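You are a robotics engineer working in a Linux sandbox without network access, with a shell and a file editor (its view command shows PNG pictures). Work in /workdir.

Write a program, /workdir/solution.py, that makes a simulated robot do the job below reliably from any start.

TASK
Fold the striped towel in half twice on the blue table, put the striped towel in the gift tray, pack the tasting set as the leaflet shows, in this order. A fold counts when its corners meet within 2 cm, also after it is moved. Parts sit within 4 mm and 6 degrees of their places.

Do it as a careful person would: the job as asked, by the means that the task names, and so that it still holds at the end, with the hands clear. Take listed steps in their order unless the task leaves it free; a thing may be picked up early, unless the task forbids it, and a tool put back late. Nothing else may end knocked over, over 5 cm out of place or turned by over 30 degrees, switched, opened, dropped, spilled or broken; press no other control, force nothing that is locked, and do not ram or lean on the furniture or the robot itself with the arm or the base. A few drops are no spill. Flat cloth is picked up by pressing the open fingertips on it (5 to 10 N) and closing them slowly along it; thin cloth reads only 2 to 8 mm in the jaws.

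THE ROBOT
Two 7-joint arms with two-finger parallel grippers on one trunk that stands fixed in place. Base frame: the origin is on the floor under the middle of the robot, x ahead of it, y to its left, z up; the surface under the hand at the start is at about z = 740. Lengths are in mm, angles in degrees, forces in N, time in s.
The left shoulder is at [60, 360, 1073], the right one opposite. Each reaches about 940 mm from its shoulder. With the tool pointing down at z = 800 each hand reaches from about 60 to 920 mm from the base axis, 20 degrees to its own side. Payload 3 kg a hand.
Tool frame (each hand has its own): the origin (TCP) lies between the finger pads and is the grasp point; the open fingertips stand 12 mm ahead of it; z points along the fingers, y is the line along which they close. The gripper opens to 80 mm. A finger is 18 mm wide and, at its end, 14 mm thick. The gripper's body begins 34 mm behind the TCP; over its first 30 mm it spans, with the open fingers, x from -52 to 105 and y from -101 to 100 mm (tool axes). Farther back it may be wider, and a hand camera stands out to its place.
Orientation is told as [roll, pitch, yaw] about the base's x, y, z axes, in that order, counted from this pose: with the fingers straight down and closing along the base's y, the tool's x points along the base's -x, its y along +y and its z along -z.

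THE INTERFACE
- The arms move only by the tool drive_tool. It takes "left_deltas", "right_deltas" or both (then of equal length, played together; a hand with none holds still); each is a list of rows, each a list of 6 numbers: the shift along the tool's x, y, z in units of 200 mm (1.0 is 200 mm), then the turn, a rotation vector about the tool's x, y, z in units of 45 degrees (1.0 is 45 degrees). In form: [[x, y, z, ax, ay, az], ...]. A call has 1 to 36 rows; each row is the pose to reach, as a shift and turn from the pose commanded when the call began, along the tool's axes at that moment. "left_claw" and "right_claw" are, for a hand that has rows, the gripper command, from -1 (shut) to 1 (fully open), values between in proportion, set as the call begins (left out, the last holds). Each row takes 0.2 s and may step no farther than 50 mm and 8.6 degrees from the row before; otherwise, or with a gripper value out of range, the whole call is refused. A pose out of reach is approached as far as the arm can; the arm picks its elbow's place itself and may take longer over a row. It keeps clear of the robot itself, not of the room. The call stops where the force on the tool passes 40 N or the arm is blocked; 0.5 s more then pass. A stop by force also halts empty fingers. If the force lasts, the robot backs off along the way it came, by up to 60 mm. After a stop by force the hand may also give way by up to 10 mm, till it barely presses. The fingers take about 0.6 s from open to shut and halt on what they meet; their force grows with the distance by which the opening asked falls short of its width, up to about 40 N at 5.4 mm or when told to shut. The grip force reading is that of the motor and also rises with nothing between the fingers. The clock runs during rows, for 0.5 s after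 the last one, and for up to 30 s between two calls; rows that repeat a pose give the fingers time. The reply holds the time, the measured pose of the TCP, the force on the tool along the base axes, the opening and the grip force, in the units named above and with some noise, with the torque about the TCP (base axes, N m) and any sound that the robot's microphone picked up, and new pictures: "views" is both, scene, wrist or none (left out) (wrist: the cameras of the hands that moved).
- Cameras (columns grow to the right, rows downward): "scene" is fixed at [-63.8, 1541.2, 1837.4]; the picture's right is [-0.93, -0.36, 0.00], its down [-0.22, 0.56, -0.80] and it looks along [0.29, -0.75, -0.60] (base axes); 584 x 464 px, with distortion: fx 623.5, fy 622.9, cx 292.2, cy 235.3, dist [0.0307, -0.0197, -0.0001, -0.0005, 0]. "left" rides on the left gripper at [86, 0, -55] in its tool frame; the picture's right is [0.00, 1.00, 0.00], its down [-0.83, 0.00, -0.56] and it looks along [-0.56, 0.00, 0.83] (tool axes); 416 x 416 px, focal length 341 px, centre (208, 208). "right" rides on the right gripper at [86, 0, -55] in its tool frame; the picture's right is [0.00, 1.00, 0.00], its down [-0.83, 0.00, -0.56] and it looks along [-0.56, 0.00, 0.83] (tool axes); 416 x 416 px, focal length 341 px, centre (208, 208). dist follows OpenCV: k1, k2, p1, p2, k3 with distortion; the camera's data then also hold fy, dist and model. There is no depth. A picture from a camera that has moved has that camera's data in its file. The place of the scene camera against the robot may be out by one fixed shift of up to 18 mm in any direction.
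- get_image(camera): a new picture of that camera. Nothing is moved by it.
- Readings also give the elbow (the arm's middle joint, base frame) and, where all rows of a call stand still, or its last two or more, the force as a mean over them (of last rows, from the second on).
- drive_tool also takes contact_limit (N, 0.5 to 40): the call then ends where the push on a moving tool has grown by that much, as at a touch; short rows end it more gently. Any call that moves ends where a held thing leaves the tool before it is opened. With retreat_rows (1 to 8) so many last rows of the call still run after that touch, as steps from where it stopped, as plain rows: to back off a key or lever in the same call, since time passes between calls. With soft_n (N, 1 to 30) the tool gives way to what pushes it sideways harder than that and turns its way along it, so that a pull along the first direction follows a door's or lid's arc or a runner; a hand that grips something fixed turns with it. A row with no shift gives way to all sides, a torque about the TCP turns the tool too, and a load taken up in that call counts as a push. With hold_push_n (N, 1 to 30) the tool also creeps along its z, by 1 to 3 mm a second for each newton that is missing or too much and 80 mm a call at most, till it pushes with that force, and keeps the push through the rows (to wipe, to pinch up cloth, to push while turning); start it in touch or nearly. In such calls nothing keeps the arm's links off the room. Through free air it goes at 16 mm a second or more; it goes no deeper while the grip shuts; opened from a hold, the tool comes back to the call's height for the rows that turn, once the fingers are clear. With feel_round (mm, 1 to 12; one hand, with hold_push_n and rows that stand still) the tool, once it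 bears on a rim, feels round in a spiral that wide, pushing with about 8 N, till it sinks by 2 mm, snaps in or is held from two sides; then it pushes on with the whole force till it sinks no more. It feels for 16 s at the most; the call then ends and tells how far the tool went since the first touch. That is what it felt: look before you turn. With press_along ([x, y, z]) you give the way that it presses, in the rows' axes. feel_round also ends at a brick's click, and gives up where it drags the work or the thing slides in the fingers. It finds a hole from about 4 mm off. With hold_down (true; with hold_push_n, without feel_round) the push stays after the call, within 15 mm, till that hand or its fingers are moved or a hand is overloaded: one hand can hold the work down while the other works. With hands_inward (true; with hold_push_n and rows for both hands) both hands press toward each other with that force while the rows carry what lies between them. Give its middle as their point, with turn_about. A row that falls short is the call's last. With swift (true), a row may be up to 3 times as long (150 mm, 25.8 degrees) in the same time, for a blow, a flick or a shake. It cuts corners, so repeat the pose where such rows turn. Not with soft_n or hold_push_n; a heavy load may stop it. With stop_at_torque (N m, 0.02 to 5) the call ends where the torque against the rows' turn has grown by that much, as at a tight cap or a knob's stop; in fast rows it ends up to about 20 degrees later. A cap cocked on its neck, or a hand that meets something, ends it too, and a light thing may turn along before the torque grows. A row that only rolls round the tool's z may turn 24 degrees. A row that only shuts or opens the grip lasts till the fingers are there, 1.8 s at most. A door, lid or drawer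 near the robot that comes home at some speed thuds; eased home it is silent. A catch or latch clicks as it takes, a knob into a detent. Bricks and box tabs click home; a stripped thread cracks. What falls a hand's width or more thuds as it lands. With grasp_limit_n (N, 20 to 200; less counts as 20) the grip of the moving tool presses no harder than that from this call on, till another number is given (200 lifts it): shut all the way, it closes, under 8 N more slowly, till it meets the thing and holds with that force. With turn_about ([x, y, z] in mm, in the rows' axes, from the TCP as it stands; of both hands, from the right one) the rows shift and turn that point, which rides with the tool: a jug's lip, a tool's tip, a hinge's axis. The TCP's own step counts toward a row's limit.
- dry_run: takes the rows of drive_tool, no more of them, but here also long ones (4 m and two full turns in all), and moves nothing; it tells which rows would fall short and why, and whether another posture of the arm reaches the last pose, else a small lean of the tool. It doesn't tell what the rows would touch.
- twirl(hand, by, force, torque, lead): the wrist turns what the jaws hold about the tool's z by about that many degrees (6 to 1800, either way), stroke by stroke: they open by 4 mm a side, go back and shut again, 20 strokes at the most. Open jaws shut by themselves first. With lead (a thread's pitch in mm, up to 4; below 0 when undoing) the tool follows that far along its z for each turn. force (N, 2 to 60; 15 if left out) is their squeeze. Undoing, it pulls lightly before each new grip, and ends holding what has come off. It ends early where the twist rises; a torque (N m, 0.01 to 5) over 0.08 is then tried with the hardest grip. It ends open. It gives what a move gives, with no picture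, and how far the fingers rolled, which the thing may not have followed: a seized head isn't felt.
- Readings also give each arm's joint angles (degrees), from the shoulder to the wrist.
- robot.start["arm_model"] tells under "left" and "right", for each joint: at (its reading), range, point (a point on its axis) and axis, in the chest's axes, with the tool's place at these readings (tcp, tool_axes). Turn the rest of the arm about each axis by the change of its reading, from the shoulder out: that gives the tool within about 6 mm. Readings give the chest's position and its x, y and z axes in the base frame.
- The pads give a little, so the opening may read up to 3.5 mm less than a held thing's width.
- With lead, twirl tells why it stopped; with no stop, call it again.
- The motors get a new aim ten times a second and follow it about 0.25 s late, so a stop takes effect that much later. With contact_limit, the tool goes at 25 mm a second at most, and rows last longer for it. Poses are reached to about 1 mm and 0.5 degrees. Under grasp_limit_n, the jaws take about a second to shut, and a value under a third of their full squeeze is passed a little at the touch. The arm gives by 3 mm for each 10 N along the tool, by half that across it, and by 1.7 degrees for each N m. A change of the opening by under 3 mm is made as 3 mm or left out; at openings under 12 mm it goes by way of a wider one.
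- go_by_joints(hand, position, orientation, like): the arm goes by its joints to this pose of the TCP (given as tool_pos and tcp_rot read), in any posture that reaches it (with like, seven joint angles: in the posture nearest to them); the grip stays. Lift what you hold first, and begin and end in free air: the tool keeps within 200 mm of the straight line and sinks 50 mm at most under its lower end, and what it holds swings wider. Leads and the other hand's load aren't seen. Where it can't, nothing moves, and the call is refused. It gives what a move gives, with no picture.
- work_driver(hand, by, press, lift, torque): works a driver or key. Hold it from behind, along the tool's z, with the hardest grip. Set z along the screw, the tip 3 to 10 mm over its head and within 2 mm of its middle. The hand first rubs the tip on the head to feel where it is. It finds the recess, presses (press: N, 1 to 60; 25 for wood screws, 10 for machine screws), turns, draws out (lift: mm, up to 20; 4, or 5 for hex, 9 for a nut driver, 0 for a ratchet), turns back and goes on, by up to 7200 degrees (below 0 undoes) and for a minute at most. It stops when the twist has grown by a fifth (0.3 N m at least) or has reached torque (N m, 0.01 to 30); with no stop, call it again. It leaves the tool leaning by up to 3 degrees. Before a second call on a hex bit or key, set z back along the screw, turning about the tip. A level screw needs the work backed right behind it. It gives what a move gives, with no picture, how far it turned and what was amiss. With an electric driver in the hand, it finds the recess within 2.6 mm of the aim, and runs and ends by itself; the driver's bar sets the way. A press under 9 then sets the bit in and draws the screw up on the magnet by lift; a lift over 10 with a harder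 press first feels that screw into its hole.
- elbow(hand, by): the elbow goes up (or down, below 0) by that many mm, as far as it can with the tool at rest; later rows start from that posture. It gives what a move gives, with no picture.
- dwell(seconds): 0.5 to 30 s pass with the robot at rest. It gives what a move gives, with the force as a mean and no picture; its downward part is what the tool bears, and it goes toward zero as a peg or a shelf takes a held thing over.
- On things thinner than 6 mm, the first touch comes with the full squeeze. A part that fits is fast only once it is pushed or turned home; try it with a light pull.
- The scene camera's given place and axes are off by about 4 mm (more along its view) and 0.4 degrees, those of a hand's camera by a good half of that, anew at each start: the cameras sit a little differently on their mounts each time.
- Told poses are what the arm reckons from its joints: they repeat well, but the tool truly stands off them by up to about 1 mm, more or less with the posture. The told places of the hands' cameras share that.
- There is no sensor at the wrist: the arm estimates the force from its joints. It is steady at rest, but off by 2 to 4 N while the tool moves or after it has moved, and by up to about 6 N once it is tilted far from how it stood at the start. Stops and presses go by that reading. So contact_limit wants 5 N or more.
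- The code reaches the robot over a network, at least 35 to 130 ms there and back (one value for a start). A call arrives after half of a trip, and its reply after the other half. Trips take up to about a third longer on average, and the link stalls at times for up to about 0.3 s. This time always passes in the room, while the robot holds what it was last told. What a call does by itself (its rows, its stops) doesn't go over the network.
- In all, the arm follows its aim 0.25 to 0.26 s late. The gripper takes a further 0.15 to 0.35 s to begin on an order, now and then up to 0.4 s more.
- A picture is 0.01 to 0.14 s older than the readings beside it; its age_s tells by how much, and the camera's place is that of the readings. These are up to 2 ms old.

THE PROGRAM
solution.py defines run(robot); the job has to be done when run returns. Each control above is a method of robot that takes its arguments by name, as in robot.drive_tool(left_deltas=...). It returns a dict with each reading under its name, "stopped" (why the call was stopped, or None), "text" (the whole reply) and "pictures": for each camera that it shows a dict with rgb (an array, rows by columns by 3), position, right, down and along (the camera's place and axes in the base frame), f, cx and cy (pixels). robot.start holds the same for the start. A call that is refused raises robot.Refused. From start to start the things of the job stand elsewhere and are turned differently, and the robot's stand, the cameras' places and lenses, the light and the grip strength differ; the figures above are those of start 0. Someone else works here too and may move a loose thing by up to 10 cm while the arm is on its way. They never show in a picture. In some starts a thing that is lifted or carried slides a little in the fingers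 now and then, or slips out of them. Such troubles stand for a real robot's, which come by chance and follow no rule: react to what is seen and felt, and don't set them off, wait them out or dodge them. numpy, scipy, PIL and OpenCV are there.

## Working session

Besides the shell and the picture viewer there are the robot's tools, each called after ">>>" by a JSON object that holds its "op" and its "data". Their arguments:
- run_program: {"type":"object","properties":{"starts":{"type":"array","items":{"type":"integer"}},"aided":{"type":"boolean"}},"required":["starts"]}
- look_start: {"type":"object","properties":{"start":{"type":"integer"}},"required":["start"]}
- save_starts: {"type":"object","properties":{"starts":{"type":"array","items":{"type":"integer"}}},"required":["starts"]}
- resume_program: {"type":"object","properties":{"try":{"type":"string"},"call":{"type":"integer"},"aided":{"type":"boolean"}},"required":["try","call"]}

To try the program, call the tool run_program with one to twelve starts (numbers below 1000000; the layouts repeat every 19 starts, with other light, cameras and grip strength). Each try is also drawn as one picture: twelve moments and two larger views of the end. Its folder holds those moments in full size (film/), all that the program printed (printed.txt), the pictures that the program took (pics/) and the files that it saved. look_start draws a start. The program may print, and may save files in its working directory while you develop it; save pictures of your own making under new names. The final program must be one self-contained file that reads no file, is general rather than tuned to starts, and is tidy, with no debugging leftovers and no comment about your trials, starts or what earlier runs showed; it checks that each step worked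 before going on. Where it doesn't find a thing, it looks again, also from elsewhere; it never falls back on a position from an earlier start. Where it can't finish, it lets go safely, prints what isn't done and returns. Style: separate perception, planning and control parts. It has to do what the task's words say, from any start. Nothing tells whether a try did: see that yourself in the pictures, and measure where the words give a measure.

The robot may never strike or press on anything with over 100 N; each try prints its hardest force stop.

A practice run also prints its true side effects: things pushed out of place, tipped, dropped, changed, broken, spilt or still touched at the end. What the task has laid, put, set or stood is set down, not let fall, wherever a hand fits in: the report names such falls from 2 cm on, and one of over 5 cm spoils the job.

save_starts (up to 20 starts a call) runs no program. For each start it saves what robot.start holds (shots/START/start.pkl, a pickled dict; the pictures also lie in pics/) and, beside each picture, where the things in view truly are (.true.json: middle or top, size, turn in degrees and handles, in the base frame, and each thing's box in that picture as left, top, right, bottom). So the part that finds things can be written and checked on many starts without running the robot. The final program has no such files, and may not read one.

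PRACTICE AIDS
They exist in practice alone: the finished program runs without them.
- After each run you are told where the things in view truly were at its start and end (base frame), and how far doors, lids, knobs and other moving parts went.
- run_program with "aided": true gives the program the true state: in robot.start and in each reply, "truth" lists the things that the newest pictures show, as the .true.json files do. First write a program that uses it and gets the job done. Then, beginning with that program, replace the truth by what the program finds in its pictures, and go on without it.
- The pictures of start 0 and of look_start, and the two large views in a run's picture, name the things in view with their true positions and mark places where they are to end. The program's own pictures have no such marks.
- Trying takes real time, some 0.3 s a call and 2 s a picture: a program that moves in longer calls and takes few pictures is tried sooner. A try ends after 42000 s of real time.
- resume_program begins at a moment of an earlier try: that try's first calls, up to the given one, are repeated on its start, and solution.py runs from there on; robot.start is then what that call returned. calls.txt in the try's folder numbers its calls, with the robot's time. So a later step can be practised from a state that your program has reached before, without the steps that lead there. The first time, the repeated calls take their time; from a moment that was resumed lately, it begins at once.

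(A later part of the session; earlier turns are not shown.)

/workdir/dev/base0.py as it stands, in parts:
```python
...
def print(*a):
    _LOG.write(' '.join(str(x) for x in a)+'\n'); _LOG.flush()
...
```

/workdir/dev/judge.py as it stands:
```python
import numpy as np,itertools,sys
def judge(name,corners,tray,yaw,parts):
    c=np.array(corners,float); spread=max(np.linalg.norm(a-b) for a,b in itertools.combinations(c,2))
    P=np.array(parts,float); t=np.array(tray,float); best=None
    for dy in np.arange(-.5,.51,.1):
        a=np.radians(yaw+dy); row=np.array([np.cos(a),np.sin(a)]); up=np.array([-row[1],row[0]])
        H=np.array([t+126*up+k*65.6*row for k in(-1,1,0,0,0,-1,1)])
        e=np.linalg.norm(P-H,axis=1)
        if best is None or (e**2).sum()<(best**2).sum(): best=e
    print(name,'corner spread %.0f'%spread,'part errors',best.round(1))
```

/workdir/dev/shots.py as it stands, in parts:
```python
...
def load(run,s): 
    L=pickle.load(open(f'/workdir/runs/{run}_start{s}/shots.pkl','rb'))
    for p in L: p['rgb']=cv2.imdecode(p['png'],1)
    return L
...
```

>>> {"op": "run_program", "data": {"starts": [219,220,221,222,223,224,225,226,227]}}

```text
start 219: the program ran to its end; ended at 598 s after 281 calls; force stops 0; side effects: none; picture: runs/046_start219/film.png
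truly, at the start (base frame, mm): striped towel middle [593.0, 26.0, 741.0], its own corners [[461.0, 234.0, 741.0], [430.0, -159.0, 742.0], [726.0, -183.0, 741.0], [757.0, 211.0, 741.0]], 100% lying open; blue table top [690.0, 10.0, 740.0], turned -90.0 degrees; gift tray top [576.0, -384.0, 745.0], turned -63.0 degrees; gift tray middle [607.0, -369.0, 752.0], turned -63.0 degrees; tea caddy middle [883.0, 359.0, 772.0], turned 12.0 degrees; tea caddy middle [644.0, 496.0, 772.0], turned 168.0 degrees; tasting cup middle [769.0, 434.0, 765.0], turned 79.0 degrees; cup infuser middle [404.0, 291.0, 760.0], turned 53.0 degrees; cup lid middle [418.0, 462.0, 752.0], turned -25.0 degrees; caddy lid middle [620.0, 375.0, 749.0], turned -79.0 degrees; caddy lid middle [523.0, 284.0, 749.0], turned -108.0 degrees; leaflet middle [901.0, 35.0, 873.0], turned -89.0 degrees
truly, at the end (base frame, mm): striped towel middle [576.0, -398.0, 750.0], its own corners [[456.0, -383.0, 749.0], [459.0, -390.0, 753.0], [458.0, -384.0, 746.0], [458.0, -383.0, 748.0]], 25% lying open; blue table top [690.0, 10.0, 740.0], turned -90.0 degrees; gift tray top [577.0, -386.0, 745.0], turned -63.0 degrees; gift tray middle [608.0, -370.0, 752.0], turned -63.0 degrees; tea caddy middle [689.0, -255.0, 777.0], turned -156.0 degrees; tea caddy middle [750.0, -373.0, 777.0], turned 68.0 degrees; tasting cup middle [719.0, -313.0, 770.0], turned -70.0 degrees; cup infuser middle [718.0, -314.0, 781.0], turned -98.0 degrees; cup lid middle [718.0, -315.0, 807.0], turned 156.0 degrees; caddy lid middle [689.0, -255.0, 803.0], turned 133.0 degrees; caddy lid middle [750.0, -373.0, 803.0], turned 146.0 degrees
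truly, parts that move: gummed tape dispenser feed button slides from 0 (shut) to 4 (open) mm: -0 at the start, -0 to -0 on the way, -0 at the end; gummed tape dispenser power switch turns from 0 (shut) to 70 (open) degrees: 70 at the start, 70 to 70 on the way, 70 at the end

start 220: the program ran to its end; ended at 453 s after 211 calls; force stops 0; side effects: none; picture: runs/046_start220/film.png
truly, at the start (base frame, mm): striped towel middle [450.0, 78.0, 741.0], its own corners [[311.0, 282.0, 741.0], [293.0, -112.0, 742.0], [589.0, -126.0, 741.0], [608.0, 268.0, 741.0]], 99% lying open; blue table top [590.0, 60.0, 740.0], turned -90.0 degrees; gift tray top [465.0, -369.0, 745.0], turned 44.0 degrees; gift tray middle [441.0, -345.0, 752.0], turned 44.0 degrees; tea caddy middle [546.0, 452.0, 772.0], turned 1.0 degrees; tea caddy middle [662.0, 378.0, 772.0], turned 50.0 degrees; tasting cup middle [488.0, 353.0, 765.0], turned -84.0 degrees; cup infuser middle [306.0, 402.0, 760.0], turned -2.0 degrees; cup lid middle [645.0, 553.0, 752.0], turned 75.0 degrees; caddy lid middle [389.0, 412.0, 749.0], turned -80.0 degrees; caddy lid middle [394.0, 333.0, 749.0], turned -91.0 degrees; samples carton middle [825.0, -380.0, 805.0], turned -93.0 degrees; leaflet middle [797.0, 105.0, 873.0], turned -84.0 degrees
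truly, at the end (base frame, mm): striped towel middle [468.0, -369.0, 749.0], its own corners [[469.0, -247.0, 749.0], [466.0, -252.0, 752.0], [469.0, -250.0, 746.0], [469.0, -249.0, 748.0]], 26% lying open; blue table top [590.0, 60.0, 740.0], turned -90.0 degrees; gift tray top [465.0, -370.0, 745.0], turned 44.0 degrees; gift tray middle [441.0, -345.0, 752.0], turned 44.0 degrees; tea caddy middle [305.0, -301.0, 777.0], turned -70.0 degrees; tea caddy middle [400.0, -210.0, 777.0], turned -41.0 degrees; tasting cup middle [353.0, -255.0, 770.0], turned 162.0 degrees; cup infuser middle [353.0, -255.0, 781.0], turned -93.0 degrees; cup lid middle [353.0, -256.0, 807.0], turned -58.0 degrees; caddy lid middle [305.0, -301.0, 803.0], turned -20.0 degrees; caddy lid middle [400.0, -210.0, 803.0], turned 165.0 degrees

start 221: the program ran to its end; ended at 637 s after 313 calls; force stops 0; side effects: none; picture: runs/046_start221/film.png
truly, at the start (base frame, mm): striped towel middle [510.0, -40.0, 741.0], its own corners [[361.0, 156.0, 741.0], [363.0, -238.0, 742.0], [660.0, -237.0, 741.0], [658.0, 158.0, 741.0]], 98% lying open; blue table top [640.0, -40.0, 740.0], turned -90.0 degrees; gift tray top [459.0, -408.0, 745.0], turned -177.0 degrees; gift tray middle [460.0, -442.0, 752.0], turned -177.0 degrees; tea caddy middle [604.0, 422.0, 772.0], turned -31.0 degrees; tea caddy middle [659.0, 204.0, 772.0], turned 99.0 degrees; tasting cup middle [695.0, 324.0, 765.0], turned -172.0 degrees; cup infuser middle [354.0, 463.0, 760.0], turned 32.0 degrees; cup lid middle [553.0, 200.0, 752.0], turned -127.0 degrees; caddy lid middle [444.0, 305.0, 749.0], turned -89.0 degrees; caddy lid middle [393.0, 209.0, 749.0], turned -94.0 degrees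; leaflet middle [844.0, -25.0, 873.0], turned -93.0 degrees; samples carton middle [875.0, -480.0, 805.0], turned -93.0 degrees
truly, at the end (base frame, mm): striped towel middle [464.0, -406.0, 748.0], its own corners [[543.0, -315.0, 749.0], [534.0, -315.0, 753.0], [540.0, -312.0, 746.0], [542.0, -313.0, 748.0]], 26% lying open; blue table top [640.0, -40.0, 740.0], turned -90.0 degrees; gift tray top [459.0, -407.0, 745.0], turned -177.0 degrees; gift tray middle [461.0, -441.0, 752.0], turned -177.0 degrees; tea caddy middle [533.0, -565.0, 777.0], turned -129.0 degrees; tea caddy middle [402.0, -570.0, 777.0], turned 26.0 degrees; tasting cup middle [465.0, -566.0, 770.0], turned 126.0 degrees; cup infuser middle [465.0, -565.0, 781.0], turned -101.0 degrees; cup lid middle [466.0, -566.0, 807.0], turned 164.0 degrees; caddy lid middle [533.0, -565.0, 803.0], turned 173.0 degrees; caddy lid middle [402.0, -570.0, 803.0], turned 170.0 degrees
Trying again: stopped in row 6 (right hand): the held thing left the tool.

start 222: the program ran to its end; ended at 650 s after 317 calls; force stops 0; side effects: none; picture: runs/046_start222/film.png
truly, at the start (base frame, mm): striped towel middle [568.0, -116.0, 741.0], its own corners [[406.0, 70.0, 741.0], [435.0, -323.0, 742.0], [731.0, -303.0, 741.0], [703.0, 91.0, 741.0]], 100% lying open; blue table top [740.0, -140.0, 740.0], turned -90.0 degrees; gift tray top [648.0, -535.0, 745.0], turned -111.0 degrees; gift tray middle [680.0, -547.0, 752.0], turned -111.0 degrees; tea caddy middle [592.0, 201.0, 772.0], turned -10.0 degrees; tea caddy middle [754.0, 178.0, 772.0], turned -64.0 degrees; tasting cup middle [800.0, -34.0, 765.0], turned -99.0 degrees; cup infuser middle [726.0, 319.0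, 760.0], turned -164.0 degrees; cup lid middle [572.0, 332.0, 752.0], turned 77.0 degrees; caddy lid middle [479.0, 208.0, 749.0], turned -81.0 degrees; caddy lid middle [513.0, 123.0, 749.0], turned -99.0 degrees
truly, at the end (base frame, mm): striped towel middle [646.0, -538.0, 749.0], its own corners [[586.0, -433.0, 749.0], [584.0, -440.0, 753.0], [584.0, -436.0, 746.0], [585.0, -435.0, 748.0]], 26% lying open; gift tray top [651.0, -535.0, 745.0], turned -111.0 degrees; gift tray middle [683.0, -548.0, 752.0], turned -111.0 degrees; tea caddy middle [826.0, -531.0, 777.0], turned -70.0 degrees; tea caddy middle [776.0, -655.0, 777.0], turned 122.0 degrees; tasting cup middle [799.0, -592.0, 770.0], turned -164.0 degrees; cup infuser middle [800.0, -591.0, 781.0], turned 136.0 degrees; cup lid middle [800.0, -590.0, 807.0], turned 3.0 degrees; caddy lid middle [826.0, -531.0, 803.0], turned -162.0 degrees; caddy lid middle [776.0, -655.0, 803.0], turned 118.0 degrees; gummed tape dispenser feed button middle [739.0, 705.0, 885.0], slid to -0.0 (shut 0.0, open 4.0)
truly, parts that move: gummed tape dispenser feed button slides from 0 (shut) to 4 (open) mm: -0 at the start, -0 to -0 on the way, -0 at the end; gummed tape dispenser power switch turns from 0 (shut) to 70 (open) degrees: 70 at the start, 70 to 70 on the way, 70 at the end

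start 223: the program ran to its end; ended at 570 s after 290 calls; force stops 0; side effects: none; picture: runs/046_start223/film.png
truly, at the start (base frame, mm): striped towel middle [460.0, -40.0, 741.0], its own corners [[311.0, 156.0, 741.0], [313.0, -238.0, 742.0], [610.0, -237.0, 741.0], [608.0, 158.0, 741.0]], 98% lying open; blue table top [590.0, -40.0, 740.0], turned -90.0 degrees; gift tray top [491.0, -385.0, 745.0], turned -178.0 degrees; gift tray middle [492.0, -419.0, 752.0], turned -178.0 degrees; tea caddy middle [663.0, 363.0, 772.0], turned -68.0 degrees; tea caddy middle [398.0, 208.0, 772.0], turned 71.0 degrees; tasting cup middle [591.0, 279.0, 765.0], turned -10.0 degrees; cup infuser middle [688.0, 262.0, 760.0], turned -128.0 degrees; cup lid middle [495.0, 336.0, 752.0], turned 47.0 degrees; caddy lid middle [405.0, 313.0, 749.0], turned -95.0 degrees; caddy lid middle [493.0, 228.0, 749.0], turned -83.0 degrees; leaflet middle [740.0, -49.0, 873.0], turned -96.0 degrees; samples carton middle [825.0, -480.0, 805.0], turned -93.0 degrees
truly, at the end (base frame, mm): striped towel middle [491.0, -385.0, 749.0], its own corners [[570.0, -293.0, 749.0], [562.0, -293.0, 753.0], [567.0, -293.0, 746.0], [568.0, -293.0, 748.0]], 25% lying open; gift tray top [491.0, -385.0, 745.0], turned -178.0 degrees; gift tray middle [492.0, -419.0, 752.0], turned -178.0 degrees; tea caddy middle [562.0, -542.0, 777.0], turned -118.0 degrees; tea caddy middle [431.0, -548.0, 777.0], turned -11.0 degrees; tasting cup middle [495.0, -545.0, 770.0], turned -60.0 degrees; cup infuser middle [495.0, -545.0, 781.0], turned -167.0 degrees; cup lid middle [496.0, -544.0, 807.0], turned -8.0 degrees; caddy lid middle [562.0, -542.0, 803.0], turned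 162.0 degrees; caddy lid middle [431.0, -548.0, 803.0], turned -120.0 degrees; gummed tape dispenser feed button middle [588.0, 805.0, 885.0], slid to -0.0 (shut 0.0, open 4.0)
truly, parts that move: gummed tape dispenser feed button slides from 0 (shut) to 4 (open) mm: -0 at the start, -0 to -0 on the way, -0 at the end
Trying again: the green caddy is not where it should be.

start 224: the program ran to its end; ended at 738 s after 358 calls; force stops 0; side effects: none; picture: runs/046_start224/film.png
truly, at the start (base frame, mm): striped towel middle [456.0, -152.0, 741.0], its own corners [[308.0, 45.0, 741.0], [308.0, -349.0, 742.0], [605.0, -350.0, 741.0], [605.0, 45.0, 741.0]], 100% lying open; blue table top [590.0, -140.0, 740.0], turned -90.0 degrees; gift tray top [448.0, -540.0, 745.0], turned -79.0 degrees; gift tray middle [481.0, -534.0, 752.0], turned -79.0 degrees; tea caddy middle [497.0, 151.0, 772.0], turned -3.0 degrees; tea caddy middle [291.0, 104.0, 772.0], turned -24.0 degrees; tasting cup middle [584.0, 169.0, 765.0], turned 28.0 degrees; cup infuser middle [653.0, -71.0, 760.0], turned -9.0 degrees; cup lid middle [328.0, 199.0, 752.0], turned 78.0 degrees; caddy lid middle [405.0, 247.0, 749.0], turned -86.0 degrees; caddy lid middle [380.0, 122.0, 749.0], turned -94.0 degrees
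truly, at the end (base frame, mm): striped towel middle [439.0, -542.0, 749.0], its own corners [[332.0, -488.0, 749.0], [334.0, -496.0, 752.0], [331.0, -487.0, 746.0], [331.0, -487.0, 748.0]], 26% lying open; blue table top [590.0, -140.0, 740.0], turned -90.0 degrees; gift tray top [448.0, -540.0, 745.0], turned -79.0 degrees; gift tray middle [482.0, -534.0, 752.0], turned -79.0 degrees; tea caddy middle [594.0, -445.0, 777.0], turned -149.0 degrees; tea caddy middle [618.0, -574.0, 777.0], turned 17.0 degrees; tasting cup middle [606.0, -510.0, 770.0], turned -115.0 degrees; cup infuser middle [605.0, -510.0, 781.0], turned 165.0 degrees; cup lid middle [604.0, -511.0, 807.0], turned -90.0 degrees; caddy lid middle [594.0, -445.0, 803.0], turned 92.0 degrees; caddy lid middle [618.0, -574.0, 803.0], turned -72.0 degrees; gummed tape dispenser feed button middle [589.0, 705.0, 885.0], slid to -0.0 (shut 0.0, open 4.0); gummed tape dispenser power switch middle [588.0, 790.0, 900.0], turned to 70.0 degrees (shut 0.0, open 70.0)
truly, parts that move: gummed tape dispenser feed button slides from 0 (shut) to 4 (open) mm: -0 at the start, -0 to -0 on the way, -0 at the end; gummed tape dispenser power switch turns from 0 (shut) to 70 (open) degrees: 70 at the start, 70 to 70 on the way, 70 at the end
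Trying again: a pose is out of reach.
Trying again: the infuser is not where it should be.

start 225: the program ran to its end; ended at 558 s after 280 calls; force stops 0; side effects: none; picture: runs/046_start225/film.png
truly, at the start (base frame, mm): striped towel middle [438.0, -27.0, 741.0], its own corners [[288.0, 169.0, 741.0], [292.0, -225.0, 742.0], [589.0, -223.0, 741.0], [585.0, 172.0, 741.0]], 100% lying open; blue table top [590.0, -40.0, 740.0], turned -90.0 degrees; gift tray top [476.0, -427.0, 745.0], turned -79.0 degrees; gift tray middle [509.0, -420.0, 752.0], turned -79.0 degrees; tea caddy middle [664.0, 404.0, 772.0], turned -32.0 degrees; tea caddy middle [489.0, 216.0, 772.0], turned -43.0 degrees; tasting cup middle [673.0, 236.0, 765.0], turned -51.0 degrees; cup infuser middle [528.0, 385.0, 760.0], turned 48.0 degrees; cup lid middle [404.0, 392.0, 752.0], turned -111.0 degrees; caddy lid middle [462.0, 305.0, 749.0], turned -88.0 degrees; caddy lid middle [342.0, 279.0, 749.0], turned -124.0 degrees; samples carton middle [825.0, -480.0, 805.0], turned -93.0 degrees; leaflet middle [819.0, -40.0, 873.0], turned -90.0 degrees
truly, at the end (base frame, mm): striped towel middle [476.0, -434.0, 749.0], its own corners [[368.0, -380.0, 749.0], [370.0, -388.0, 753.0], [369.0, -382.0, 746.0], [368.0, -381.0, 748.0]], 25% lying open; gift tray top [476.0, -427.0, 745.0], turned -79.0 degrees; gift tray middle [510.0, -420.0, 752.0], turned -79.0 degrees; tea caddy middle [621.0, -330.0, 777.0], turned -19.0 degrees; tea caddy middle [646.0, -460.0, 777.0], turned -121.0 degrees; tasting cup middle [633.0, -396.0, 770.0], turned -41.0 degrees; cup infuser middle [634.0, -395.0, 781.0], turned 39.0 degrees; cup lid middle [634.0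, -393.0, 807.0], turned -140.0 degrees; caddy lid middle [621.0, -331.0, 803.0], turned -79.0 degrees; caddy lid middle [646.0, -460.0, 803.0], turned -96.0 degrees

start 226: the program ran to its end; ended at 724 s after 343 calls; force stops 0; side effects: none; picture: runs/046_start226/film.png
truly, at the start (base frame, mm): striped towel middle [528.0, -140.0, 741.0], its own corners [[369.0, 48.0, 741.0], [392.0, -345.0, 742.0], [688.0, -329.0, 741.0], [666.0, 65.0, 741.0]], 100% lying open; blue table top [690.0, -140.0, 740.0], turned -90.0 degrees; gift tray top [569.0, -503.0, 745.0], turned -114.0 degrees; gift tray middle [600.0, -517.0, 752.0], turned -114.0 degrees; tea caddy middle [599.0, 351.0, 772.0], turned -150.0 degrees; tea caddy middle [470.0, 386.0, 772.0], turned -54.0 degrees; tasting cup middle [759.0, 47.0, 765.0], turned 15.0 degrees; cup infuser middle [427.0, 136.0, 760.0], turned -53.0 degrees; cup lid middle [712.0, 153.0, 752.0], turned 21.0 degrees; caddy lid middle [399.0, 273.0, 749.0], turned -107.0 degrees; caddy lid middle [523.0, 136.0, 749.0], turned -77.0 degrees; leaflet middle [919.0, -140.0, 873.0], turned -90.0 degrees
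truly, at the end (base frame, mm): striped towel middle [563.0, -501.0, 749.0], its own corners [[510.0, -392.0, 749.0], [506.0, -401.0, 751.0], [510.0, -394.0, 746.0], [510.0, -393.0, 748.0]], 26% lying open; blue table top [690.0, -140.0, 740.0], turned -90.0 degrees; gift tray top [569.0, -503.0, 745.0], turned -114.0 degrees; gift tray middle [600.0, -517.0, 752.0], turned -114.0 degrees; tea caddy middle [743.0, -509.0, 777.0], turned 127.0 degrees; tea caddy middle [687.0, -628.0, 777.0], turned -89.0 degrees; tasting cup middle [715.0, -569.0, 770.0], turned 5.0 degrees; cup infuser middle [715.0, -569.0, 781.0], turned 6.0 degrees; cup lid middle [715.0, -568.0, 807.0], turned 55.0 degrees; caddy lid middle [743.0, -509.0, 803.0], turned 179.0 degrees; caddy lid middle [687.0, -628.0, 803.0], turned -77.0 degrees; gummed tape dispenser power switch middle [688.0, 790.0, 900.0], turned to 70.0 degrees (shut 0.0, open 70.0)
truly, parts that move: gummed tape dispenser power switch turns from 0 (shut) to 70 (open) degrees: 70 at the start, 70 to 70 on the way, 70 at the end
Trying again: the green caddy is not where it should be.

start 227: the program ran to its end; ended at 653 s after 311 calls; force stops 0; side effects: none; picture: runs/046_start227/film.png
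truly, at the start (base frame, mm): striped towel middle [610.0, 60.0, 741.0], its own corners [[461.0, 256.0, 741.0], [463.0, -138.0, 742.0], [760.0, -137.0, 741.0], [758.0, 258.0, 741.0]], 98% lying open; blue table top [740.0, 60.0, 740.0], turned -90.0 degrees; gift tray top [692.0, -295.0, 745.0], turned 108.0 degrees; gift tray middle [660.0, -305.0, 752.0], turned 108.0 degrees; tea caddy middle [858.0, 423.0, 772.0], turned -173.0 degrees; tea caddy middle [800.0, 193.0, 772.0], turned 83.0 degrees; tasting cup middle [650.0, 299.0, 765.0], turned -114.0 degrees; cup infuser middle [762.0, 489.0, 760.0], turned 31.0 degrees; cup lid middle [611.0, 561.0, 752.0], turned -25.0 degrees; caddy lid middle [664.0, 439.0, 749.0], turned -86.0 degrees; caddy lid middle [560.0, 330.0, 749.0], turned -90.0 degrees
truly, at the end (base frame, mm): striped towel middle [685.0, -300.0, 750.0], its own corners [[571.0, -262.0, 749.0], [574.0, -270.0, 752.0], [572.0, -260.0, 746.0], [571.0, -259.0, 748.0]], 25% lying open; blue table top [740.0, 60.0, 740.0], turned -90.0 degrees; gift tray top [694.0, -294.0, 745.0], turned 108.0 degrees; gift tray middle [662.0, -305.0, 752.0], turned 108.0 degrees; tea caddy middle [563.0, -407.0, 777.0], turned 31.0 degrees; tea caddy middle [523.0, -283.0, 777.0], turned 96.0 degrees; tasting cup middle [542.0, -345.0, 770.0], turned -53.0 degrees; cup infuser middle [542.0, -345.0, 781.0], turned 76.0 degrees; cup lid middle [542.0, -345.0, 807.0], turned 10.0 degrees; caddy lid middle [563.0, -407.0, 803.0], turned 154.0 degrees; caddy lid middle [523.0, -283.0, 803.0], turned -68.0 degrees
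Trying again: the red caddy is not where it should be.
```

```bash
cd /workdir; python3 - <<'E'
exec(open('/workdir/dev/judge.py').read())
judge(219,[[456,-383,749],[459,-390,753],[458,-384,746],[458,-383,748]],[608,-370],-63,[[689,-255],[750,-373],[719,-313],[718,-314],[718,-315],[689,-255],[750,-373]])
judge(220,[[469,-247,749],[466,-252,752],[469,-250,746],[469,-249,748]],[441,-345],44,[[305,-301],[400,-210],[353,-255],[353,-255],[353,-256],[305,-301],[400,-210]])
judge(221,[[543,-315,749],[534,-315,753],[540,-312,746],[542,-313,748]],[461,-441],-177,[[533,-565],[402,-570],[465,-566],[465,-565],[466,-566],[533,-565],[402,-570]])
judge(222,[[586,-433,749],[584,-440,753],[584,-436,746],[585,-435,748]],[683,-548],-111,[[826,-531],[776,-655],[799,-592],[800,-591],[800,-590],[826,-531],[776,-655]])
judge(223,[[570,-293,749],[562,-293,753],[567,-293,746],[568,-293,748]],[492,-419],-178,[[562,-542],[431,-548],[495,-545],[495,-545],[496,-544],[562,-542],[431,-548]])
judge(224,[[332,-488,749],[334,-496,752],[331,-487,746],[331,-487,748]],[482,-534],-79,[[594,-445],[618,-574],[606,-510],[605,-510],[604,-511],[594,-445],[618,-574]])
judge(225,[[368,-380,749],[370,-388,753],[369,-382,746],[368,-381,748]],[510,-420],-79,[[621,-330],[646,-460],[633,-396],[634,-395],[634,-393],[621,-331],[646,-460]])
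judge(226,[[510,-392,749],[506,-401,751],[510,-394,746],[510,-393,748]],[600,-517],-114,[[743,-509],[687,-628],[715,-569],[715,-569],[715,-568],[743,-509],[687,-628]])
judge(227,[[571,-262,749],[574,-270,752],[572,-260,746],[571,-259,748]],[662,-305],108,[[563,-407],[523,-283],[542,-345],[542,-345],[542,-345],[563,-407],[523,-283]])
E
ls runs/046_start227/film runs/046_start227/pics | head -30; cat runs/046_start227/pics/002_left.json
python3 - <<'E'
import glob,cv2,numpy as np,re
ims=[]
for d in sorted(glob.glob('/workdir/runs/04[56]_start*')):
    f=sorted(glob.glob(d+'/pics/*.png'))[-1]
    im=cv2.imread(f)[::-1,::-1].copy(); im=np.uint8(np.clip(im*(95/im.mean()),0,255)); im=cv2.resize(im,(380,380))
    cv2.putText(im,d[-3:],(5,372),0,.8,(0,255,255),2); ims.append(im)
while len(ims)%5: ims.append(np.zeros_like(ims[0]))
cv2.imwrite('/workdir/tmp/a.png',np.vstack([np.hstack(ims[i:i+5]) for i in range(0,len(ims),5)]))
E
```

```text
219 corner spread 9 part errors [1.9 1.3 1.5 2.6 3.1 1.9 1.3]
220 corner spread 7 part errors [0.9 1.  0.3 0.3 0.9 0.9 1. ]
221 corner spread 10 part errors [1.4 1.1 1.7 2.4 1.  1.4 1.1]
222 corner spread 8 part errors [2.  1.8 1.9 1.9 2.9 2.  1.8]
223 corner spread 9 part errors [0.8 1.  1.2 1.2 0.9 0.8 1. ]
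224 corner spread 11 part errors [1.  0.4 0.3 0.7 2.  1.  0.4]
225 corner spread 9 part errors [0.9 0.8 1.  0.5 2.2 0.5 0.8]
226 corner spread 10 part errors [1.2 1.1 0.2 0.2 0.9 1.2 1.1]
227 corner spread 12 part errors [0.1 1.4 0.5 0.5 0.5 0.1 1.4]
runs/046_start227/film:
00_0s.png
01_31s.png
02_62s.png
03_90s.png
04_115s.png
05_153s.png
06_205s.png
07_256s.png
08_321s.png
09_407s.png
10_544s.png
11_653s.png

runs/046_start227/pics:
000_left.json
000_left.png
000_right.json
000_right.png
000_scene.json
000_scene.png
002_left.json
002_left.png
002_right.json
002_right.png
005_left.json
005_left.png
005_right.json
005_right.png
007_left.json
{"position": [435.4, 294.4, 1332.6], "right": [0.006, 1.0, -0.0003], "down": [0.9895, -0.0059, 0.1448], "along": [0.1448, -0.0012, -0.9895], "f": 341.2, "cx": 208.0, "cy": 208.0, "age_s": 0.052}
```

View /workdir/tmp/a.png

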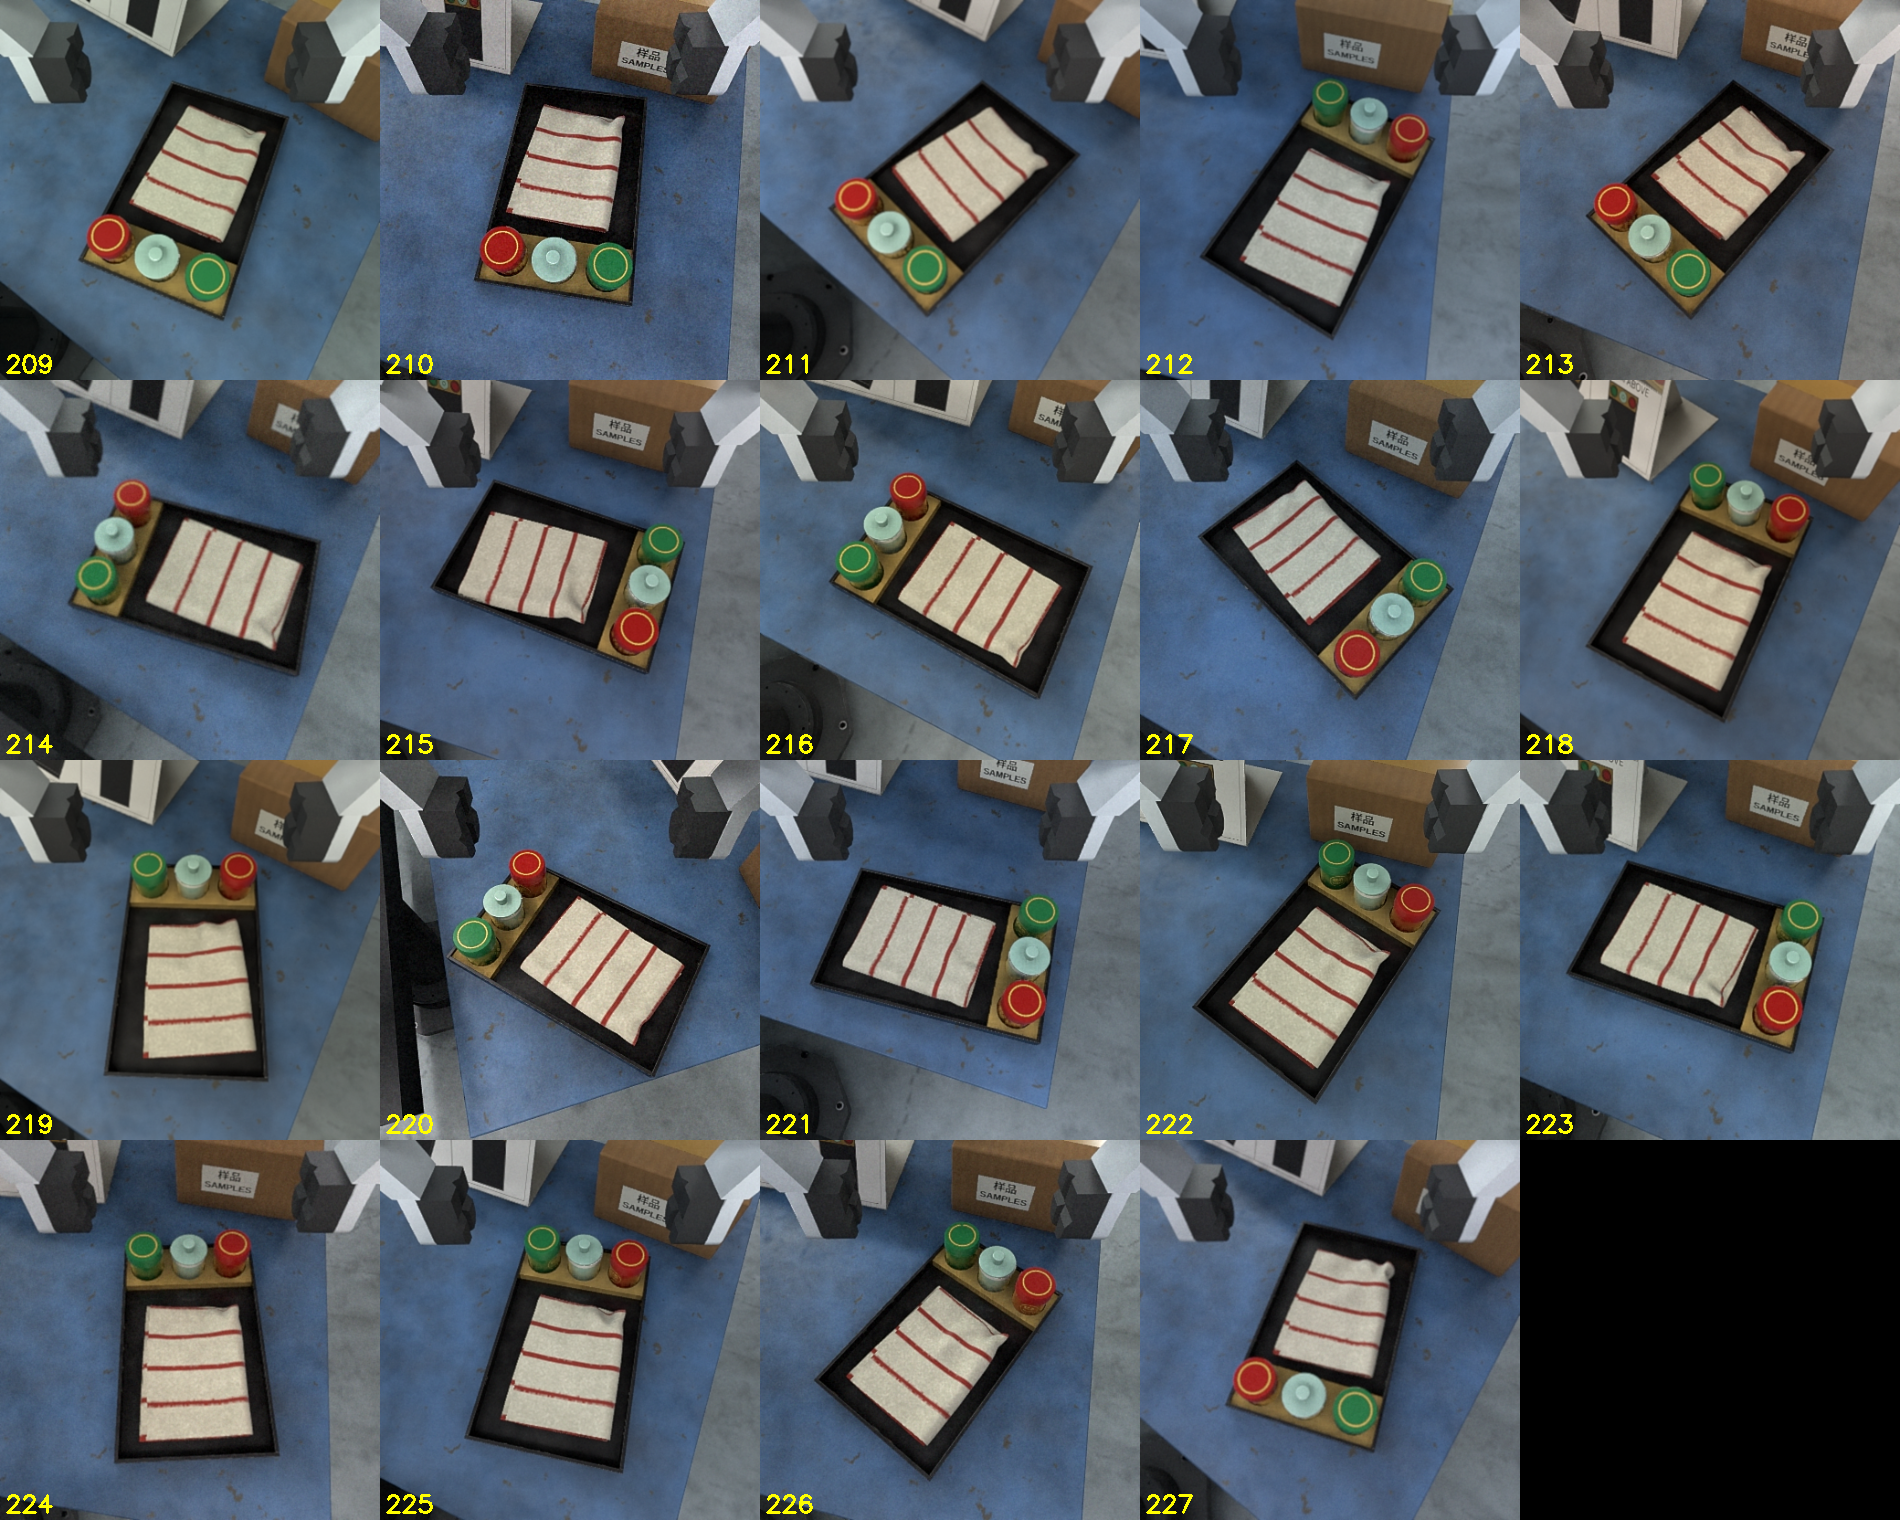

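```bash
cd /workdir; python3 - <<'E'
import glob,cv2,numpy as np,json
ims=[]
for n in '290_right 293_left 295_left 300_left 304_left 315_right 317_right 322_right'.split():
    f='runs/045_start216/pics/'+n
    im=cv2.imread(f+'.png')[::-1,::-1].copy(); im=np.uint8(np.clip(im*(100/im.mean()),0,255))
    cv2.putText(im,n,(5,408),0,.7,(0,255,255),2); ims.append(im); print(n,json.load(open(f+'.json')))
cv2.imwrite('/workdir/tmp/a.png',np.vstack([np.hstack(ims[i:i+4]) for i in range(0,len(ims),4)]))
E
sed -n 255,275p runs/045_start216/calls.txt; grep -n -B6 -A8 "passed its limit" runs/044_start198/log.txt | cut -c1-260
```

```text
290_right {'position': [380.0, -284.5, 940.5], 'right': [-0.0289, 0.9996, -0.0009], 'down': [0.8268, 0.0242, 0.562], 'along': [0.5618, 0.0155, -0.8271], 'f': 341.2, 'cx': 208.0, 'cy': 208.0, 'age_s': 0.051}
293_left {'position': [393.7, 256.9, 892.6], 'right': [0.6676, 0.7445, 0.0045], 'down': [0.6157, -0.5556, 0.5587], 'along': [0.4185, -0.3702, -0.8293], 'f': 341.2, 'cx': 208.0, 'cy': 208.0, 'age_s': 0.05}
295_left {'position': [392.5, 255.3, 836.3], 'right': [0.668, 0.7441, -0.0043], 'down': [0.6154, -0.549, 0.5655], 'along': [0.4184, -0.3805, -0.8247], 'f': 341.2, 'cx': 208.0, 'cy': 208.0, 'age_s': 0.023}
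300_left {'position': [403.3, 181.8, 830.4], 'right': [0.7847, 0.6198, 0.0002], 'down': [0.5109, -0.647, 0.5661], 'along': [0.3511, -0.4441, -0.8243], 'f': 341.2, 'cx': 208.0, 'cy': 208.0, 'age_s': 0.047}
304_left {'position': [403.9, 181.3, 830.6], 'right': [0.7848, 0.6198, 0.0004], 'down': [0.5108, -0.6472, 0.5659], 'along': [0.351, -0.444, -0.8244], 'f': 341.2, 'cx': 208.0, 'cy': 208.0, 'age_s': 0.031}
315_right {'position': [427.5, 32.1, 892.7], 'right': [-0.9416, 0.3366, 0.0008], 'down': [0.2787, 0.7784, 0.5626], 'along': [0.1887, 0.53, -0.8268], 'f': 341.2, 'cx': 208.0, 'cy': 208.0, 'age_s': 0.025}
317_right {'position': [424.0, 29.2, 836.5], 'right': [-0.9384, 0.3456, -0.0005], 'down': [0.2853, 0.7753, 0.5635], 'along': [0.1951, 0.5287, -0.8262], 'f': 341.2, 'cx': 208.0, 'cy': 208.0, 'age_s': 0.028}
322_right {'position': [511.1, -289.4, 939.4], 'right': [0.033, 0.9994, 0.0021], 'down': [0.8246, -0.0284, 0.565], 'along': [0.5647, -0.0169, -0.8251], 'f': 341.2, 'cx': 208.0, 'cy': 208.0, 'age_s': 0.037}
255 544.7 s drive_tool
256 546.3 s drive_tool
257 547.1 s drive_tool
258 550.5 s drive_tool
259 552.2 s drive_tool
260 553.5 s drive_tool
261 554.2 s drive_tool
262 558.1 s drive_tool
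263 559.3 s drive_tool
264 560.4 s drive_tool
265 561.1 s drive_tool
266 562.3 s drive_tool
267 563.5 s drive_tool
268 564.7 s drive_tool
269 568.6 s drive_tool
270 572.1 s drive_tool
271 572.9 s drive_tool
272 574.0 s drive_tool
273 574.8 s drive_tool
274 575.7 s drive_tool
275 577.2 s drive_tool
112-369.6 #192 > pick red lid (left yaw -31 pitch 0 cost 0)
113-374.2 #194   confirm red lid [562.6 263.4   0. ] tilt 0.0 sc 0.96 moved 0.9 TRUE caddy lid d[0.4, 0.6, 0.0] tilt 0 
114-376.1 #196   confirm red lid [562.3 263.5   0. ] tilt 0.0 sc 0.93 moved 0.4 TRUE caddy lid d[0.7, 0.5, 0.0] tilt 0 
115-378.6 #198   feel False z 15.1 off [-0.8, -0.0, 0.1] j [0, 132, -1, 17, -19] 
116-380.2 #199 > set_down left [564.0, 114.0, 740.0]
117-383.0 #201   measure_held red lid [564.6 113.2  21.3] tilt 0.4 sc 0.76 moved [0.2, -0.6, -0.0] TRUE caddy lid d[0.4, 0.7, -0.3] tilt 0 
118:385.9 #202   ! stopped in row 7 (left hand): the force on the tool passed its limit at 40 N (the readings [] [([564.6, 114.7, 755.2], [21, 35, 4, 122, -6, 23, -15])] ['move', 'feel', 'set_down', 'pack']
119:385.9 #202 PRINT Trying again: stopped in row 7 (left hand): the force on the tool passed its limit at 40 N (the readings are from after the stop).
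120-385.9 #202 > free_hands
121-387.7 #203 > set_down left [564.0, 114.0, 740.0]
122-389.8 #205   measure_held red lid [563.7 113.   21.6] tilt 0.5 sc 0.76 moved [-0.1, -0.0, 0.1] TRUE caddy lid d[0.2, -0.1, 0.4] tilt 0 
123:392.6 #206   ! stopped in row 7 (left hand): the force on the tool passed its limit at 40 N (the readings [] [([563.3, 114.4, 755.4], [21, 35, 4, 122, -6, 22, -15])] ['move', 'feel', 'set_down', 'put_away']
124-393.6 #207   feel True z 15.5 off [0.0, 0.2, 5.0] j [4, 122, -6, 23, -15] 
125-405.9 #215   find_parts infuser [724 304] 0.81; red lid [558 112] 0.74; cup lid [366 264] 0.72 
126-405.9 #215   spot red lid c[558 112   9] t0 dir 0 sc 0.61 TRUE caddy lid d[0.6, -0.2, 0.0] tilt 0 (3.8s)
127-405.9 #215 > pick red lid (right yaw 63 pitch 0 cost 0)
128-421.2 #218   confirm red lid [559.4 112.1   0. ] tilt 0.0 sc 0.94 moved 1.0 TRUE caddy lid d[-0.4, -0.1, 0.0] tilt 0 
129-423.1 #220   confirm red lid [559.5 111.7   0. ] tilt 0.0 sc 0.96 moved 0.4 TRUE caddy lid d[-0.5, 0.3, 0.0] tilt 0 
130-425.6 #222   feel False z 14.4 off [0.5, 0.4, -0.6] j [16, 90, -19, 40, -9] 
131-427.2 #223 > insert (right yaw -16 pitch 0 cost 1)
```

View /workdir/tmp/a.png

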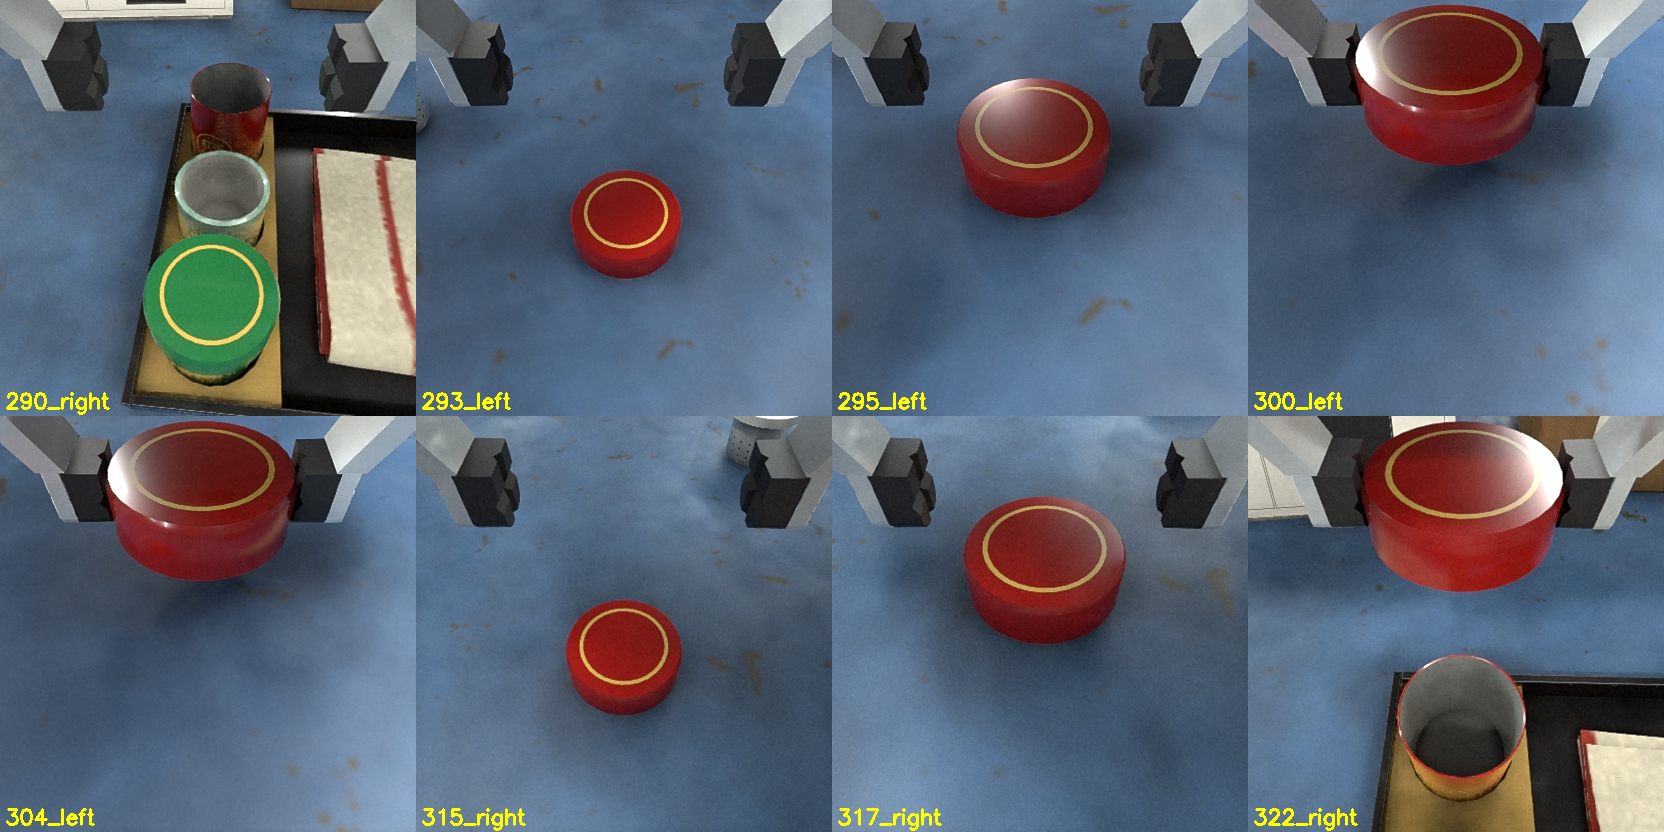

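```bash
python3 -c "
import random; random.seed(5)
a=[random.randrange(1000,1000000) for _ in range(9)]
b=[19*random.randrange(100,50000)+4 for _ in range(3)]
print(a+b,[x%19 for x in a+b])"
```

```text
[654159, 268853, 778820, 376951, 834820, 724985, 989230, 883388, 776839, 813793, 661888, 38004] [8, 3, 10, 10, 17, 2, 14, 2, 5, 4, 4, 4]
```

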